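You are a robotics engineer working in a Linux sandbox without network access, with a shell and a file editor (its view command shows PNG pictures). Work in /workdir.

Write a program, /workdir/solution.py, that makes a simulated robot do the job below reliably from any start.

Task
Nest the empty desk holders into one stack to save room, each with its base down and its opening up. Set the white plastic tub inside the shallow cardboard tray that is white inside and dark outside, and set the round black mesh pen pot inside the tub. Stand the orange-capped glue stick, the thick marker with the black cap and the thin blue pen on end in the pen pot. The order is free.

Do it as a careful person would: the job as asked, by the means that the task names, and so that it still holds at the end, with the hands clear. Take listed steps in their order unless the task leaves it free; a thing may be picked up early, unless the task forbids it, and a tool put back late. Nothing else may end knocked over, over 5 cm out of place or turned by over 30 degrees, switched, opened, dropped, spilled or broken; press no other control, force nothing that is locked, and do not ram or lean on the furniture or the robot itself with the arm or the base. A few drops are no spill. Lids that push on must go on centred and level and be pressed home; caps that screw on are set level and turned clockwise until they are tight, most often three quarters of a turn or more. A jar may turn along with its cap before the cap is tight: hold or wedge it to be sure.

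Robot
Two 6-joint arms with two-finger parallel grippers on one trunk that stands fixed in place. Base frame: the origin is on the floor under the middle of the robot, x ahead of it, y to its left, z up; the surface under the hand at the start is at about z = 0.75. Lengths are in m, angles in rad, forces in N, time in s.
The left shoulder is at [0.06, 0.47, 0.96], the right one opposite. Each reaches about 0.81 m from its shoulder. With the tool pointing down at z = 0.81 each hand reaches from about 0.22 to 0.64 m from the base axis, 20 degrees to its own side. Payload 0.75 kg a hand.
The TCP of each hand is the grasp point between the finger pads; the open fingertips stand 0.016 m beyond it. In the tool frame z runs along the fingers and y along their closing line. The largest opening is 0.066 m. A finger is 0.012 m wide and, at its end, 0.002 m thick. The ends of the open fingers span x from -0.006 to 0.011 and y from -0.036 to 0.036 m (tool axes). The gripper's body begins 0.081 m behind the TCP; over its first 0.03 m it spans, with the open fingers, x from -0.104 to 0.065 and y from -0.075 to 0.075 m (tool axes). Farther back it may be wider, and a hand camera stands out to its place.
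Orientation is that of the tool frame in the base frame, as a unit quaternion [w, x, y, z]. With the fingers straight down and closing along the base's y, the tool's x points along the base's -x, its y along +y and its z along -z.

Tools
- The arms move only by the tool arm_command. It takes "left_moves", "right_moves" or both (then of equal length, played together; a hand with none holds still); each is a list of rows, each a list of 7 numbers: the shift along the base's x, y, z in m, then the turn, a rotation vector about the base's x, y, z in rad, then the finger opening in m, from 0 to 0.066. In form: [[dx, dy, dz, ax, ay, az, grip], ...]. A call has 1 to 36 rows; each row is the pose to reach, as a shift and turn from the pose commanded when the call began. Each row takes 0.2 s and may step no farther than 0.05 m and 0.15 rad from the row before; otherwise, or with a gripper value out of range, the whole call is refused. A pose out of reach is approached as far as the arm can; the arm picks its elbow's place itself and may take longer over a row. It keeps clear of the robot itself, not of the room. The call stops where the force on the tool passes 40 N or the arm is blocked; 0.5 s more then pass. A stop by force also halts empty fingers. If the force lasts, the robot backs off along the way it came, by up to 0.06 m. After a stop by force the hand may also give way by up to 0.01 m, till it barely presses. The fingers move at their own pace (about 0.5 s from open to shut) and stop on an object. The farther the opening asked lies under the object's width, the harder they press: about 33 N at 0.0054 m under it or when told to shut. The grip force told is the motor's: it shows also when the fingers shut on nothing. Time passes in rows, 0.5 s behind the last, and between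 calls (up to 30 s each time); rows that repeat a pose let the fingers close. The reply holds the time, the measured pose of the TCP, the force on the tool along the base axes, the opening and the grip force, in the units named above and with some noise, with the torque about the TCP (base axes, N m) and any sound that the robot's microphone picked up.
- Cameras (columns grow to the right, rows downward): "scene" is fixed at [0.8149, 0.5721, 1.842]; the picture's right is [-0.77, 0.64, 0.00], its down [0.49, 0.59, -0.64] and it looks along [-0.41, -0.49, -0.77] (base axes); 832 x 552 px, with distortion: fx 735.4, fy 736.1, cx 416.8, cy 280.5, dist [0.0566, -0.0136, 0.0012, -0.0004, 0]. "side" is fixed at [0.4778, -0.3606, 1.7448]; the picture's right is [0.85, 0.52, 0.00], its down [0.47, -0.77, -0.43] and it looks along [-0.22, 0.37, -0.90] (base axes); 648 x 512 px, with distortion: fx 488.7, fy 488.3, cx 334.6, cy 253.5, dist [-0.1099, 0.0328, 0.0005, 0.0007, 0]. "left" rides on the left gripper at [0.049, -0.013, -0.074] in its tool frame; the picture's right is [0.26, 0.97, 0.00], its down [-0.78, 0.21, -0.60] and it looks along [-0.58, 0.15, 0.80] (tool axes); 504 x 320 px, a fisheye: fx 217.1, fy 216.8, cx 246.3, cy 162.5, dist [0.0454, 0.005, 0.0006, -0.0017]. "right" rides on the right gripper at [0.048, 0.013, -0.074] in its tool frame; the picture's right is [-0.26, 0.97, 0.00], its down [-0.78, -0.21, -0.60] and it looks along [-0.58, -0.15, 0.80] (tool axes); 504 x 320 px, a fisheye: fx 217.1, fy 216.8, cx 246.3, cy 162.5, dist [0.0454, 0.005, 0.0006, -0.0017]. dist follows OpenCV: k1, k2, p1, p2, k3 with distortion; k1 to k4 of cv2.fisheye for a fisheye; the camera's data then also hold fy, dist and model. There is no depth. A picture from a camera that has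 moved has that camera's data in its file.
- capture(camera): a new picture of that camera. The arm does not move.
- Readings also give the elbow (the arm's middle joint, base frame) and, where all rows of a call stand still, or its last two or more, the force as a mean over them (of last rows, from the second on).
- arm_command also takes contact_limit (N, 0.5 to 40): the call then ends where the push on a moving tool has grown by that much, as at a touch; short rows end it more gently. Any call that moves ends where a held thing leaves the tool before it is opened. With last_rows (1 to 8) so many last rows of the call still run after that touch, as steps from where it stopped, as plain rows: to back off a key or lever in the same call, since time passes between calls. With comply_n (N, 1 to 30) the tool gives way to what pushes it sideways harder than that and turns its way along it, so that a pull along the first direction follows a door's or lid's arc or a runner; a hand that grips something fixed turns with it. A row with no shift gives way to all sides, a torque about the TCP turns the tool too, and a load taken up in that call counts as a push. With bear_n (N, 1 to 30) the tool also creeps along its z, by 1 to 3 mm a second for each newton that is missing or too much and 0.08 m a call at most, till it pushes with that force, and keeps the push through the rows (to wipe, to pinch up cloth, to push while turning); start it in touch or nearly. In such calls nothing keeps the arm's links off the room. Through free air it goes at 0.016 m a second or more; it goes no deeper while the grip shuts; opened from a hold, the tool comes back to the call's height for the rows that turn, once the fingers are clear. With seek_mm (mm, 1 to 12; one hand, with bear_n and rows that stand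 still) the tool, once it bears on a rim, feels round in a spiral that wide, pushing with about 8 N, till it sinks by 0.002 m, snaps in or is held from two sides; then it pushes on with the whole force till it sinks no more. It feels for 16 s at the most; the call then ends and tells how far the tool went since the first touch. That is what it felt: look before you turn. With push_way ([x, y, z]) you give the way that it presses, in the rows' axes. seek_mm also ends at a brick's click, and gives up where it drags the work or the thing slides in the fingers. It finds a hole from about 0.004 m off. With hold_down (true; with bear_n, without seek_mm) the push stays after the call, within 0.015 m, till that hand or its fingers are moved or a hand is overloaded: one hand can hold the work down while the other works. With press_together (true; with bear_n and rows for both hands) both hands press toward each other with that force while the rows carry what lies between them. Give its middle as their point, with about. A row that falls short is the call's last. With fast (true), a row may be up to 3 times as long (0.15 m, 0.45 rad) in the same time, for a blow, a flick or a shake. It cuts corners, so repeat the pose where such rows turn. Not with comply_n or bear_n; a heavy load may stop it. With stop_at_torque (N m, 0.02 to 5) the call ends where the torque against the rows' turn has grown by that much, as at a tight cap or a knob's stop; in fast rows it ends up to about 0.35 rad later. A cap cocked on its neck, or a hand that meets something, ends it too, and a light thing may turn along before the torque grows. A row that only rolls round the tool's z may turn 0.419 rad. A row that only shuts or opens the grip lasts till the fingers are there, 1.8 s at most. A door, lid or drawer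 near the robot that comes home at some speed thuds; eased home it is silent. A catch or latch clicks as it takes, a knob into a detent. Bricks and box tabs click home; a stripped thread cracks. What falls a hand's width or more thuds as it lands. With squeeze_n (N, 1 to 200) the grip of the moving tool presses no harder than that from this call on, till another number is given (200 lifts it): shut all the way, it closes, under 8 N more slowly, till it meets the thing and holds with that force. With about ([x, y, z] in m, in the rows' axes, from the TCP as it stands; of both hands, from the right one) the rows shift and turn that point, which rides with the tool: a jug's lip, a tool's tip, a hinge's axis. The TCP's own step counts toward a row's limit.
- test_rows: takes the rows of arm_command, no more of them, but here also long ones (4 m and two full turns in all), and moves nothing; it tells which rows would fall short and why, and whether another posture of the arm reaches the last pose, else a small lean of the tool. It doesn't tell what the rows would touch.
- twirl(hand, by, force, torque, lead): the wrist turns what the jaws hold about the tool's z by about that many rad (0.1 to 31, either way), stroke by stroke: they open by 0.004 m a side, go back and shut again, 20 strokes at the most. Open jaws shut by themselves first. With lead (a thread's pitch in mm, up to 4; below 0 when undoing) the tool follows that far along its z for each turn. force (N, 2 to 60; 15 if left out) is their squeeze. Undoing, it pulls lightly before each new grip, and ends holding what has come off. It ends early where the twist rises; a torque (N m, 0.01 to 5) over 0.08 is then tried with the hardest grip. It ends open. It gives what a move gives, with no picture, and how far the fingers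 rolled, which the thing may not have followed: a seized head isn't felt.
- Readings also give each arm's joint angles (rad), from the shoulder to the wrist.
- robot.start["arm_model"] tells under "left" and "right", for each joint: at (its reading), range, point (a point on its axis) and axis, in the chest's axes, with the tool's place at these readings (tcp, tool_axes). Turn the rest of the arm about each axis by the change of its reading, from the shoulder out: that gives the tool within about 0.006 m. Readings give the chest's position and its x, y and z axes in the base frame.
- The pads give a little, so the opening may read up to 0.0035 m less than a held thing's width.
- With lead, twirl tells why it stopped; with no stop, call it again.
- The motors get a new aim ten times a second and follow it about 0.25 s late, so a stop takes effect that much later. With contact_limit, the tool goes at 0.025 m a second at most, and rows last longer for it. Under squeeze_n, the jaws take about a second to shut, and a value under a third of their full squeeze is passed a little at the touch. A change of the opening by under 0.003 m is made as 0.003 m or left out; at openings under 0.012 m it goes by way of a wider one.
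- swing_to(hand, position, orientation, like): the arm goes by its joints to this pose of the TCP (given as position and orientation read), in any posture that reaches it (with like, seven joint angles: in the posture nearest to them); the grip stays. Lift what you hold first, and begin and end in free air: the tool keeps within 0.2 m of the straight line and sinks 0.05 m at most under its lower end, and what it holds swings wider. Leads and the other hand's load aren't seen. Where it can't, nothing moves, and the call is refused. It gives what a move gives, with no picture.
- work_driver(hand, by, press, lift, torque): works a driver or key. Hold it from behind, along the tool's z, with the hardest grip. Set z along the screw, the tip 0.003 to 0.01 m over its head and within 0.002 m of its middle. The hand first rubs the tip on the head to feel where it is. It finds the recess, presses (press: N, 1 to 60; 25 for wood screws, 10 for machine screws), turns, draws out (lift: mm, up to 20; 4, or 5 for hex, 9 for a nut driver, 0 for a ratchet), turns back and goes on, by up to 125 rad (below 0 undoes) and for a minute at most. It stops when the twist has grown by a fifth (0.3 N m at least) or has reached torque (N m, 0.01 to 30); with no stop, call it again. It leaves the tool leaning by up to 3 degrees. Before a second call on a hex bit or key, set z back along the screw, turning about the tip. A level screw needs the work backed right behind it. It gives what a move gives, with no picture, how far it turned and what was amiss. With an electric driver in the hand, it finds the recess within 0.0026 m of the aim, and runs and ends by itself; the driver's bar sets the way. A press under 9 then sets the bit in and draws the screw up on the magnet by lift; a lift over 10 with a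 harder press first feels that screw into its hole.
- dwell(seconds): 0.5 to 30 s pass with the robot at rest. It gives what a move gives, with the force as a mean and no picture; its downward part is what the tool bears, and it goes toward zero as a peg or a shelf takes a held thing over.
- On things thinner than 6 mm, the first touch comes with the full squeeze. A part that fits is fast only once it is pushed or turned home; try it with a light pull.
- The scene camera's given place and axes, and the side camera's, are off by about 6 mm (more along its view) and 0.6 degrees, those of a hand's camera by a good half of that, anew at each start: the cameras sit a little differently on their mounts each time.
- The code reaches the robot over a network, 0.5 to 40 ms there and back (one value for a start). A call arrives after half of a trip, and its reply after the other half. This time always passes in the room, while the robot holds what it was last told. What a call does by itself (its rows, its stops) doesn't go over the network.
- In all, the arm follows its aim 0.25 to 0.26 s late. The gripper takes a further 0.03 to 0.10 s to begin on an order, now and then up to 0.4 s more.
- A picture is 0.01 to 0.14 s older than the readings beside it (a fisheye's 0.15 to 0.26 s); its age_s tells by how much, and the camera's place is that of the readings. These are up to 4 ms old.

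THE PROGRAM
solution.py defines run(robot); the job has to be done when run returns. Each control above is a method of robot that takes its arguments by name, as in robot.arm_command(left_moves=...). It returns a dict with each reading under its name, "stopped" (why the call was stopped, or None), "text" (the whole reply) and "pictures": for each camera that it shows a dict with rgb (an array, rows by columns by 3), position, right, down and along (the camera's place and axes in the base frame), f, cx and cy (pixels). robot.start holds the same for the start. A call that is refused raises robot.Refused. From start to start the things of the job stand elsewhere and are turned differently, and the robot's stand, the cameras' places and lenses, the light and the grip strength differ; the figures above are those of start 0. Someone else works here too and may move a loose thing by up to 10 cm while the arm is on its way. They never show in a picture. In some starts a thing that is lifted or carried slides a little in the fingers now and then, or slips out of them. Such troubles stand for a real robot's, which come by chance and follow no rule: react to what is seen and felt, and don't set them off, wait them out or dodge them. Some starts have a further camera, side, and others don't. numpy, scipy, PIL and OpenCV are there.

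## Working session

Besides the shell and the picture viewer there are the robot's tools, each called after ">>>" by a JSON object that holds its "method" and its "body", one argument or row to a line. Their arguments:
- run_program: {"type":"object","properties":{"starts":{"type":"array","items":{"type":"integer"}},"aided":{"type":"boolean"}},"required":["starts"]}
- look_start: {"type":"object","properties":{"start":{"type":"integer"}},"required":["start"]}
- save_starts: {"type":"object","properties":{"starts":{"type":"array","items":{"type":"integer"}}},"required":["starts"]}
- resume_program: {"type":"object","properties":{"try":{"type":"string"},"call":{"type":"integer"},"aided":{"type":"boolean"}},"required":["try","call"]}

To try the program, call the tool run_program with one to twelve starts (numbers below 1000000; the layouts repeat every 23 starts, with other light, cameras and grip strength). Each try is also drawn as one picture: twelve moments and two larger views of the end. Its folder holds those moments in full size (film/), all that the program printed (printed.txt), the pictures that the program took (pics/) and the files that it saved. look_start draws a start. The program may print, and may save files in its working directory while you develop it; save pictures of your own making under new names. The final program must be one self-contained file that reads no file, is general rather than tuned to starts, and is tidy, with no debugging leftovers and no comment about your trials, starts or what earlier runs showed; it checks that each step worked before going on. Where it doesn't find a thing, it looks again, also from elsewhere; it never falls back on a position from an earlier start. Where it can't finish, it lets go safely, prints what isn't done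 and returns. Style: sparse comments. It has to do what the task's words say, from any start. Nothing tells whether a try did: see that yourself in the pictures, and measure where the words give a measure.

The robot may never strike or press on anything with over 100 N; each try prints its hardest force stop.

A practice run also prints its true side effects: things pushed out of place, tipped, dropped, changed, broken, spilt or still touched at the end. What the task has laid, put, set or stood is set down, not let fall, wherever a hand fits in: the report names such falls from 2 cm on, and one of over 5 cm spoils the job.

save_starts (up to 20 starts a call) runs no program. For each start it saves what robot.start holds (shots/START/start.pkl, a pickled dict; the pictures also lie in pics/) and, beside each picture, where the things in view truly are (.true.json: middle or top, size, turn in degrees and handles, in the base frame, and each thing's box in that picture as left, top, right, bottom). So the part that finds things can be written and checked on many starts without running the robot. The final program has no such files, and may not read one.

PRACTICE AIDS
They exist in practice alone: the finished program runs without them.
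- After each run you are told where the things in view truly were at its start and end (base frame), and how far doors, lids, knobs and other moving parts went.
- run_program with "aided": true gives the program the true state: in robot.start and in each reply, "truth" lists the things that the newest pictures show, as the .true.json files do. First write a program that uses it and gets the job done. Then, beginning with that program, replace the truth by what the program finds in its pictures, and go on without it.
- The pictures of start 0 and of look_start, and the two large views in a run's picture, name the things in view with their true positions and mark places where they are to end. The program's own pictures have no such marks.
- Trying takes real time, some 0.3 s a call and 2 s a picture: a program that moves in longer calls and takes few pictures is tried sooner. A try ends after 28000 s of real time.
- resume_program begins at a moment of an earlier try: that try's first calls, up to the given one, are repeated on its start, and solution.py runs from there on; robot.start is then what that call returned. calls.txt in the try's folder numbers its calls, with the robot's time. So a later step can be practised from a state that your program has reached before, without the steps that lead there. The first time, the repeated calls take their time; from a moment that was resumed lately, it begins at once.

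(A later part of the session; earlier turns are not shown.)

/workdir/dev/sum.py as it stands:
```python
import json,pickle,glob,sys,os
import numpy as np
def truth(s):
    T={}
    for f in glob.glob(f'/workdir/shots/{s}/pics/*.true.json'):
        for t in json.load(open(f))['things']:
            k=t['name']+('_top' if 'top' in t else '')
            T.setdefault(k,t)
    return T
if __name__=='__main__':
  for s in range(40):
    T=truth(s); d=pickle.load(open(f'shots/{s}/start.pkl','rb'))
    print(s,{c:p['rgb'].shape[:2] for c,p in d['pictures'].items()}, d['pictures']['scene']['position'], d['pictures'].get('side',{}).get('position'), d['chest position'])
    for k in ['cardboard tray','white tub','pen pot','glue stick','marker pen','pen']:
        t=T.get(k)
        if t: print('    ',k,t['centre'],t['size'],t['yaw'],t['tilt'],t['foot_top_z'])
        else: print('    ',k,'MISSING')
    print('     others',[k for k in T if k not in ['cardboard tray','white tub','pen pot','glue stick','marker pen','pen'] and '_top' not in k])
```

```bash
cd /workdir && ls && ls dev dev/exp runs && cat dev/exp/base.py
```

```text
dev
pics
runs
shots
solution.py
start0
view
dev:
avg.py
caldata.pkl
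common.py
dbg.txt
exp
mask_left.npy
mask_right.npy
mont.py
pm.py
sum.py
t1.py
t2.py
t3.py
t4.py
t5.py

dev/exp:
base.py
e1.py
e2.py
e3.py

runs:
003_start2
004_start13
004_start20
004_start24
004_start3
004_start4
004_start7
005_start7
import pickle, time, builtins
_f=open('dbg.txt','w')
def print(*a): builtins.print(*a,file=_f,flush=True)
import numpy as np, cv2
from scipy.spatial.transform import Rotation as Rot
np.set_printoptions(precision=4,suppress=True,linewidth=200)
def rx(a): c,s=np.cos(a),np.sin(a); return np.array([[1,0,0],[0,c,-s],[0,s,c]])
def ry(a): c,s=np.cos(a),np.sin(a); return np.array([[c,0,s],[0,1,0],[-s,0,c]])
def rz(a): c,s=np.cos(a),np.sin(a); return np.array([[c,-s,0],[s,c,0],[0,0,1]])
def wrap(a): return (a+np.pi)%(2*np.pi)-np.pi
def tool(az,tilt=0,roll=0): return rz(az)@ry(np.pi-tilt)@rz(roll)
D=np.radians
LO=np.array([-3.054,-1.815,0.035,-3.054,-1.832,-3.054]); HI=np.array([3.054,1.2217,3.106,3.054,2.199,3.054])
L1,L2,L3,B=np.hypot(.3,.06),.3,.1997,np.arctan2(.06,.3)
class Arm:
    def __init__(s,robot,name,log):
        s.r=robot; s.n=name; s.sg=-1 if name=='left' else 1; s.sh=np.array([.06,-.47*s.sg,.96]); s.log=log; s.grip=.066
    def q(s):
        j=s.log.last[s.n+'_joint angles']; return np.array([s.sg*j[0],j[1],j[3],s.sg*j[4],j[5],s.sg*j[6]])
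    def pose(s):
        l=s.log.last; w,x,y,z=l[s.n+'_orientation']
        return np.array(l[s.n+'_position']),Rot.from_quat([x,y,z,w]).as_matrix()
    def fk(s,q):
        A=rz(q[0]); F=A@ry(q[1]+q[2]); R=F@rz(q[3])@ry(q[4])@rz(q[5])
        return s.sh+L1*(A@ry(q[1]+B))[:,2]+L2*F[:,2]+L3*R[:,2],R
    def ik(s,p,R):
        w=np.asarray(p)-L3*R[:,2]-s.sh; d=np.linalg.norm(w)
        if d>L1+L2-.003: return []
        a=np.arctan2(w[1],w[0]); e=np.pi-np.arccos((L1**2+L2**2-d*d)/(2*L1*L2))
        u=np.arctan2(np.hypot(w[0],w[1]),w[2])-np.arctan2(L2*np.sin(e),L1+L2*np.cos(e))
        M=(rz(a)@ry(u+e)).T@R; b=np.arccos(np.clip(M[2,2],-1,1)); r=np.arctan2(M[1,2],M[0,2]); t=np.arctan2(M[2,1],-M[2,0])
        out=[np.array([a,u-B,e+B,r,b,t]),np.array([a,u-B,e+B,wrap(r+np.pi),-b,wrap(t+np.pi)])]
        return [q for q in out if (q>LO+.02).all() and (q<HI-.02).all()]
    def rows(s,poses,grip=None,hold=0,**kw):
        if grip is not None: s.grip=grip
        p0,R0=s.pose(); rows=[[*(p-p0),*Rot.from_matrix(R@R0.T).as_rotvec(),s.grip] for p,R in poses]
        rows+=rows[-1:]*hold
        return s.log.call('arm_command',**{s.n+'_moves':np.array(rows).tolist()},**kw)
    def line(s,p,R=None,step=.03,grip=None,hold=1,**kw):
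        p0,R0=s.pose(); R=R0 if R is None else R; v=Rot.from_matrix(R@R0.T).as_rotvec(); p=np.asarray(p,float)
        n=int(max(np.linalg.norm(p-p0)/step,np.linalg.norm(v)/.12))+1
        r=s.rows([(p0+(p-p0)*k/n,Rot.from_rotvec(v*k/n).as_matrix()@R0) for k in range(1,n+1)],grip,hold,**kw)
        p1,R1=s.pose(); print(s.n,'line',p,'err',(p1-p)*1000,np.degrees(Rot.from_matrix(R1@R.T).as_rotvec()),'q',s.q(),'F',r[s.n+'_ft_force'],r['stopped'],'w',r[s.n+'_grip_width'],r[s.n+'_gripper_force'])
        return r
    def joint(s,p,R,grip=None):
        qs=s.ik(p,R)
        if not qs: print('NO IK',p); return False
        q1=qs[0]
        for _ in range(3):
            q0=s.q(); n=1
            while True:
                P=[s.fk(q0+(q1-q0)*k/n) for k in range(n+1)]
                if all(np.linalg.norm(a[0]-b[0])<.04 and Rot.from_matrix(a[1]@b[1].T).magnitude()<.13 for a,b in zip(P,P[1:])): break
                n+=1
            k=min(n,20)
            r=s.rows(P[1:k+1],grip,1)
            if k==n: break
        p1,R1=s.pose(); print(s.n,'joint',np.array(p),'err',(p1-p)*1000,np.degrees(Rot.from_matrix(R1@R.T).as_rotvec()),'q',s.q(),'F',r[s.n+'_ft_force'],r['stopped'])
        return True
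    def setgrip(s,g,**kw):
        s.grip=g; r=s.log.call('arm_command',**{s.n+'_moves':[[0,0,0,0,0,0,g]]*3},**kw); print(s.n,'grip',g,r[s.n+'_grip_width'],r[s.n+'_gripper_force'],r[s.n+'_ft_force']); return r
class Log:
    def __init__(s,robot): s.r=robot; s.last=dict(robot.start); s.all=[('start',{},robot.start)]; s.truth={}; s.upd(robot.start)
    def upd(s,r):
        for t in r.get('truth',[]) or []:
            s.truth[t['name']+('_top' if 'top' in t else '')]=t
    def call(s,name,**kw):
        r=getattr(s.r,name)(**kw); s.last.update(r); s.all.append((name,kw,dict(s.last,pictures=r.get('pictures',{}),truth=r.get('truth')))); s.upd(r); return r
    def cap(s,*cams):
        for c in cams: r=s.call('capture',camera=c)
        return r
    def save(s): pickle.dump(s.all,open('log.pkl','wb'))
```

```bash
cd /workdir && cat dev/common.py && cat dev/pm.py && cat dev/exp/e3.py
```

```text
import json,pickle,glob,sys,os
import numpy as np, cv2
from scipy.spatial.transform import Rotation as Rot
from scipy.optimize import least_squares
np.set_printoptions(precision=4,suppress=True,linewidth=200)
def camR(c):
    M=np.array([c['right'],c['down'],c['along']],float).T
    u,_,v=np.linalg.svd(M); return u@v
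def proj(c,P,R=None,p=None):
    R=camR(c) if R is None else R; p=np.array(c['position']) if p is None else p
    X=(np.asarray(P)-p)@R; d=c['dist']
    if c['model']=='fisheye':
        r=np.hypot(X[...,0],X[...,1])+1e-12; t=np.arctan2(r,X[...,2])
        s=t*(1+d[0]*t**2+d[1]*t**4+d[2]*t**6+d[3]*t**8)/r
        x,y=X[...,0]*s,X[...,1]*s
    else:
        a,b=X[...,0]/X[...,2],X[...,1]/X[...,2]; r2=a*a+b*b; k=1+d[0]*r2+d[1]*r2**2+d[4]*r2**3
        x=a*k+2*d[2]*a*b+d[3]*(r2+2*a*a); y=b*k+d[2]*(r2+2*b*b)+2*d[3]*a*b
    return np.stack([c['f']*x+c['cx'],c['fy']*y+c['cy']],-1)
def corners(t):
    if 'corners' in t: return np.array(t['corners'])
    s=np.array(t['size'])/2; R=Rot.from_euler('z',t['yaw'],degrees=True).as_matrix()
    g=np.array([[i,j,k] for i in(-1,1) for j in(-1,1) for k in(-1,1)])
    return (g*s)@R.T+t['centre']
def boxed(things): return [t for t in things if 'box' in t and (('size' in t and t.get('tilt',0)==0) or 'corners' in t)]
def fit_boxes(c,things,verbose=False):
    ts=boxed(things); R0=camR(c); p0=np.array(c['position'])
    def res(x):
        R=Rot.from_rotvec(x[:3]).as_matrix()@R0; o=[]
        for t in ts:
            uv=proj(c,corners(t),R,p0+x[3:6]); o.append(np.r_[uv.min(0),uv.max(0)]-t['box'])
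        return np.concatenate(o)
    r=least_squares(res,np.zeros(6),loss='soft_l1',f_scale=1)
    if verbose:
        for t,a,b in zip(ts,res(np.zeros(6)).reshape(-1,4),r.fun.reshape(-1,4)): print(t['name'],t['box'],a.round(1),b.round(1))
    return r.x,np.median(abs(r.fun)),len(ts)
def load(s): return pickle.load(open(f'/workdir/shots/{s}/start.pkl','rb'))
def things(s,cam): return json.load(open(f'/workdir/shots/{s}/pics/000_{cam}.true.json'))['things']
def tpose(l,n):
    w,x,y,z=l[n+'_orientation']; return np.array(l[n+'_position']),Rot.from_quat([x,y,z,w]).as_matrix()
def logpics(run):
    L=pickle.load(open(f'/workdir/runs/{run}/log.pkl','rb')); out=[]
    for n,kw,r in L:
        for c,p in (r.get('pictures') or {}).items(): out.append((c,p,r))
    return out
def rect(c,o,u,v,ur,vr,res,gam=0.55):
    U,V=np.meshgrid(np.arange(ur[0],ur[1],res),np.arange(vr[0],vr[1],res))
    uv=proj(c,o+U[...,None]*u+V[...,None]*v).astype(np.float32)
    im=cv2.remap(c['rgb'],uv[...,0],uv[...,1],cv2.INTER_CUBIC)[:,:,::-1]
    im=(255*(im/255.)**gam).astype(np.uint8).copy(); g=im.copy()
    for a in np.arange(-1,1,.02):
        x=int(round((a-ur[0])/res)); y=int(round((a-vr[0])/res)); col=(0,0,255) if abs(a)<1e-6 else (0,255,0)
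        cv2.line(g,(x,0),(x,9999),col,1); cv2.line(g,(0,y),(9999,y),col,1)
    return cv2.addWeighted(im,.75,g,.25,0)
from sum import truth
def rrect(a,b,r,n=6):
    o=[]
    for k,(i,j) in enumerate([(1,1),(-1,1),(-1,-1),(1,-1)]):
        t=np.linspace(k,k+1,n)*np.pi/2; o.append(np.c_[i*(a-r)+r*np.cos(t),j*(b-r)+r*np.sin(t)])
    return np.vstack(o)
def dense(P,ds=.004,closed=True):
    Q=np.vstack([P,P[:1]]) if closed else P
    s=np.r_[0,np.cumsum(np.linalg.norm(np.diff(Q,axis=0),axis=1))]; t=np.arange(0,s[-1],ds)
    return np.stack([np.interp(t,s,Q[:,k]) for k in range(Q.shape[1])],1)
def place(P,t,z):
    a=np.radians(t['yaw']); R=np.array([[np.cos(a),-np.sin(a)],[np.sin(a),np.cos(a)]])
    return np.c_[P@R.T+t.get('centre',t.get('top'))[:2],np.full(len(P),z)]
def outlines(T):
    O={}
    for k,t in T.items():
        if 'corners' in t: O[k]=dense(np.array(t['corners']))
        elif k=='white tub': O[k]=place(dense(rrect(.135,.085,.03)),t,t['foot_top_z'][1])
        elif k=='pen pot':
            O[k]=place(dense(rrect(.039,.039,.039,12)),t,t['foot_top_z'][1]); O[k+'2']=place(dense(rrect(.039,.039,.039,12)),t,t['foot_top_z'][0])
        elif k=='glue stick':
            O[k]=place(dense(rrect(.012,.012,.012)),t,t['foot_top_z'][1]); O[k+'2']=place(dense(rrect(.012,.012,.012)),t,t['foot_top_z'][0])
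        elif k in('cardboard tray','slip pad','ink pad'): O[k]=place(dense(rrect(t['size'][0]/2,t['size'][1]/2,0)),t,t['foot_top_z'][1])
        elif k in('pen','marker pen'): O[k]=place(dense(rrect(t['size'][0]/2,t['size'][1]/2,0)),t,t['centre'][2])
    return O
def overlay(c,O,R=None,p=None,sc=2,gam=.8):
    im=cv2.resize((255*(c['rgb'][:,:,::-1]/255.)**gam).astype(np.uint8),None,fx=sc,fy=sc,interpolation=cv2.INTER_CUBIC)
    for k,P in O.items():
        for u,v in (proj(c,P,R,p)+.5)*sc-.5:
            if abs(u)<5000 and abs(v)<5000: cv2.circle(im,(int(round(u)),int(round(v))),1,(0,0,255),-1)
    return im
def grid(ims,cols):
    h=max(i.shape[0] for i in ims); w=max(i.shape[1] for i in ims); rows=(len(ims)+cols-1)//cols
    M=np.zeros((rows*h,cols*w,3),np.uint8)
    for k,i in enumerate(ims): M[k//cols*h:k//cols*h+i.shape[0],k%cols*w:k%cols*w+i.shape[1]]=i
    return M
def samp(img,uv):
    sh=uv.shape[:-1]; m=uv.reshape(-1,uv.shape[-2],2).astype(np.float32)
    return cv2.remap(img,m[...,0],m[...,1],cv2.INTER_LINEAR,borderMode=cv2.BORDER_REPLICATE).reshape(sh+img.shape[2:])
def edge_obs(c,G,P,Tn,pol,R,p,rng):
    # pol +1: bright on the left of the tangent seen from above (inside for ccw), 0: dark ridge
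    uv=proj(c,P,R,p); t=proj(c,P+Tn*1e-3,R,p)-uv; t/=np.linalg.norm(t,axis=1,keepdims=True)+1e-9; n=np.c_[t[:,1],-t[:,0]]
    s=np.arange(-rng-3,rng+3.01,.5); pr=sum(samp(G,uv[:,None]+s[None,:,None]*n[:,None]+k*t[:,None]) for k in(-1,0,1))/3
    step=pr[:,8:-4]-pr[:,4:-8]; ridge=np.minimum(pr[:,12:],pr[:,:-12])-pr[:,6:-6]
    r=np.where(pol[:,None]==0,ridge*3,step*pol[:,None]); s=s[6:-6]
    k=(r*(1-.3*(s/rng)**2)).argmax(1).clip(1,len(s)-2); i=np.arange(len(P)); a,b,d=r[i,k-1],r[i,k],r[i,k+1]
    off=s[k]+.25*np.clip((a-d)/np.minimum(a-2*b+d,-1e-6),-1,1)
    h,w=G.shape; ok=(uv[:,0]>3)&(uv[:,0]<w-4)&(uv[:,1]>3)&(uv[:,1]<h-4)&((P-p)@R[:,2]>0)
    if 'mask' in c: ok&=samp(c['mask'],uv[None])[0]>.99
    return uv+off[:,None]*n,n,np.clip(b/30,0,1)*ok
def tang(P):
    T=np.roll(P,-1,0)-np.roll(P,1,0); return T/np.linalg.norm(T,axis=1,keepdims=True)
def fit_cam(c,curves,rngs=(12,8,5,3,2),x0=None,sp=.01,sr=.05):
    G=cv2.GaussianBlur(c['rgb'].astype(np.float32).mean(2),(0,0),.6)
    P=np.vstack([a for a,_ in curves]); Tn=np.vstack([tang(a) for a,_ in curves]); pol=np.concatenate([np.full(len(a),b) for a,b in curves])
    R0=camR(c); p0=np.array(c['position']); x=np.zeros(6) if x0 is None else x0
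    f=lambda x:(Rot.from_rotvec(x[:3]).as_matrix()@R0,p0+x[3:])
    for rng in rngs:
        q,n,w=edge_obs(c,G,P,Tn,pol,*f(x),rng)
        r=least_squares(lambda x:np.r_[np.sqrt(w)*((proj(c,P,*f(x))-q)*n).sum(1),x[:3]/sr,x[3:]/sp],x,loss='cauchy',f_scale=max(.6,rng/4),x_scale=[.01]*3+[.003]*3); x=r.x
    e=abs(((proj(c,P,*f(x))-q)*n).sum(1)); J=r.jac; cov=np.linalg.inv(J.T@J)
    return x,f(x),(w*(e<1)).sum(),np.sqrt(np.diag(cov))
TRAY=np.array([(.126,.201),(-.122,.206),(-.126,-.19),(-.107,-.202),(.1285,-.205)])
def ccw(P): 
    a=P[:-1,:2]-P[:,:2].mean(0); b=np.diff(P[:,:2],axis=0)
    return P if (a[:,0]*b[:,1]-a[:,1]*b[:,0]).sum()>0 else P[::-1]
def curves(T):
    O=outlines(T); cur=[(O[k],1) for k in ('slip pad',) if k in O]
    cur+=[(ccw(O[k]),1) for k in ('loose job slip','loose order slip') if k in O]
    cur.append((place(dense(rrect(.135,.085,.036),.006),T['white tub'],T['white tub']['foot_top_z'][1]),1))
    if 'cardboard tray' in T: cur.append((place(dense(TRAY,.008),T['cardboard tray'],.796),1))
    cur.append((place(dense(rrect(.038,.038,.038,12)),T['pen pot'],T['pen pot']['foot_top_z'][1]-.002),0))
    cur.append((place(dense(rrect(.0405,.0085,0)+[-.0195,0]),T['marker pen'],.76),1))
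    return cur
def finger_mask(side):
    f=f'/workdir/dev/mask_{side}.npy'
    if not os.path.exists(f):
        a=np.array([load(s)['pictures'][side]['rgb'].mean(2) for s in range(40)])
        np.save(f,np.percentile(a,85,axis=0))
    return np.load(f)
def hand_mask(c,o,R,w,grow=7):
    m=np.zeros(c['rgb'].shape[:2],np.uint8)
    zs=np.r_[np.linspace(.014,-.06,12),-.07]
    for sy in(-1,1):
        ring=[]
        for z in zs:
            hx=.007+.29*(.016-z); t=min(.002+.32*(.016-z),.026)
            q=dense(np.array([[.002-hx,w/2,z],[.002+hx,w/2,z],[.002+hx,w/2+t,z],[.002-hx,w/2+t,z]]),.002)*[1,sy,1]
            ring.append(proj(c,o+q@R.T))
        for a,b in zip(ring,ring[1:]): cv2.fillConvexPoly(m,cv2.convexHull(np.vstack([a,b]).astype(np.int32)),1)
    Y,X=np.indices(m.shape); m[np.hypot(X-c['cx'],Y-c['cy'])>252]=1
    return 1-cv2.dilate(m,cv2.getStructuringElement(cv2.MORPH_ELLIPSE,(2*grow+1,)*2)).astype(np.float32)
def jq(r,n):
    j=r[n+'_joint angles']; sg=-1 if n=='left' else 1
    return np.array([sg*j[0],j[1],j[3],sg*j[4],j[5],sg*j[6]])
def true_cam(c,r,n,cur):
    o,R=tpose(r,n); c['mask']=hand_mask(c,o,R,r[n+'_grip_width']); best=None
    for k,rv in enumerate([(0,0,0),(.04,0,0),(-.04,0,0),(0,.04,0),(0,-.04,0),(0,0,.04),(0,0,-.04)]):
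        f=fit_cam(c,cur,x0=np.r_[rv,0,0,0],sp=.02,sr=.1)
        if best is None or f[2]>best[2]: best=f
    return best
import sys,cv2,numpy as np,glob,os
# pm.py out cols scale gamma files...
out=sys.argv[1]; cols=int(sys.argv[2]); sc=float(sys.argv[3]); gam=float(sys.argv[4]); ims=[]
for f in sys.argv[5:]:
    crop=None
    if '@' in f: f,c=f.split('@'); crop=[int(a) for a in c.split(',')]
    im=cv2.imread(f)
    if crop: im=im[crop[1]:crop[3],crop[0]:crop[2]]
    im=(255*(im/255.)**gam).astype(np.uint8)
    im=cv2.resize(im,None,fx=sc,fy=sc,interpolation=cv2.INTER_AREA if sc<1 else cv2.INTER_CUBIC)
    cv2.putText(im,os.path.basename(f)[:-4],(5,16),0,0.5,(0,255,255),1); ims.append(im)
h=max(i.shape[0] for i in ims); w=max(i.shape[1] for i in ims)
rows=(len(ims)+cols-1)//cols
M=np.zeros((rows*h,cols*w,3),np.uint8)
for k,i in enumerate(ims): M[k//cols*h:k//cols*h+i.shape[0],k%cols*w:k%cols*w+i.shape[1]]=i
cv2.imwrite(out,M)
def run(robot):
    g=Log(robot); L=Arm(robot,'left',g); R=Arm(robot,'right',g)
    def raw(d,n=1,**kw):
        p0=L.pose()[0]; q0=L.q(); r=g.call('arm_command',left_moves=[[*(np.array(d)*(k+1)/n),0,0,0,L.grip] for k in range(n)],**kw)
        print('cmd',np.array(d)*1000,'moved',((L.pose()[0]-p0)*1000).round(1),'dq',np.degrees(L.q()-q0).round(2),'z',L.pose()[0][2],r['left_ft_force'],r['stopped'],r['t']); return r
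    try:
        L.joint([.33,.36,.9],tool(0)); L.setgrip(.02)
        for ax in (2,0,1):
            for s in (-1,1,-1):
                for k in range(4):
                    d=np.zeros(3); d[ax]=s*.004; raw(d)
            raw([0,0,0]); d=np.zeros(3); d[ax]=.016; raw(d)
        for lim in (3,6,10):
            L.line([.33,.37,.83],tool(0)); L.line([.33,.37,.80],tool(0)); L.line([.33,.37,.785],tool(0))
            r=raw([0,0,-.04],8,contact_limit=lim); print(r['text'][:600]); raw([0,0,0]); raw([0,0,.003]);raw([0,0,.003]);raw([0,0,.003]);raw([0,0,.003])
        L.line([.33,.37,.83],tool(0)); L.line([.33,.37,.80],tool(0)); L.line([.33,.37,.785],tool(0))
        for k in range(10): raw([0,0,-.003])
        L.line([.33,.37,.9],tool(0))
    finally: g.save()
```

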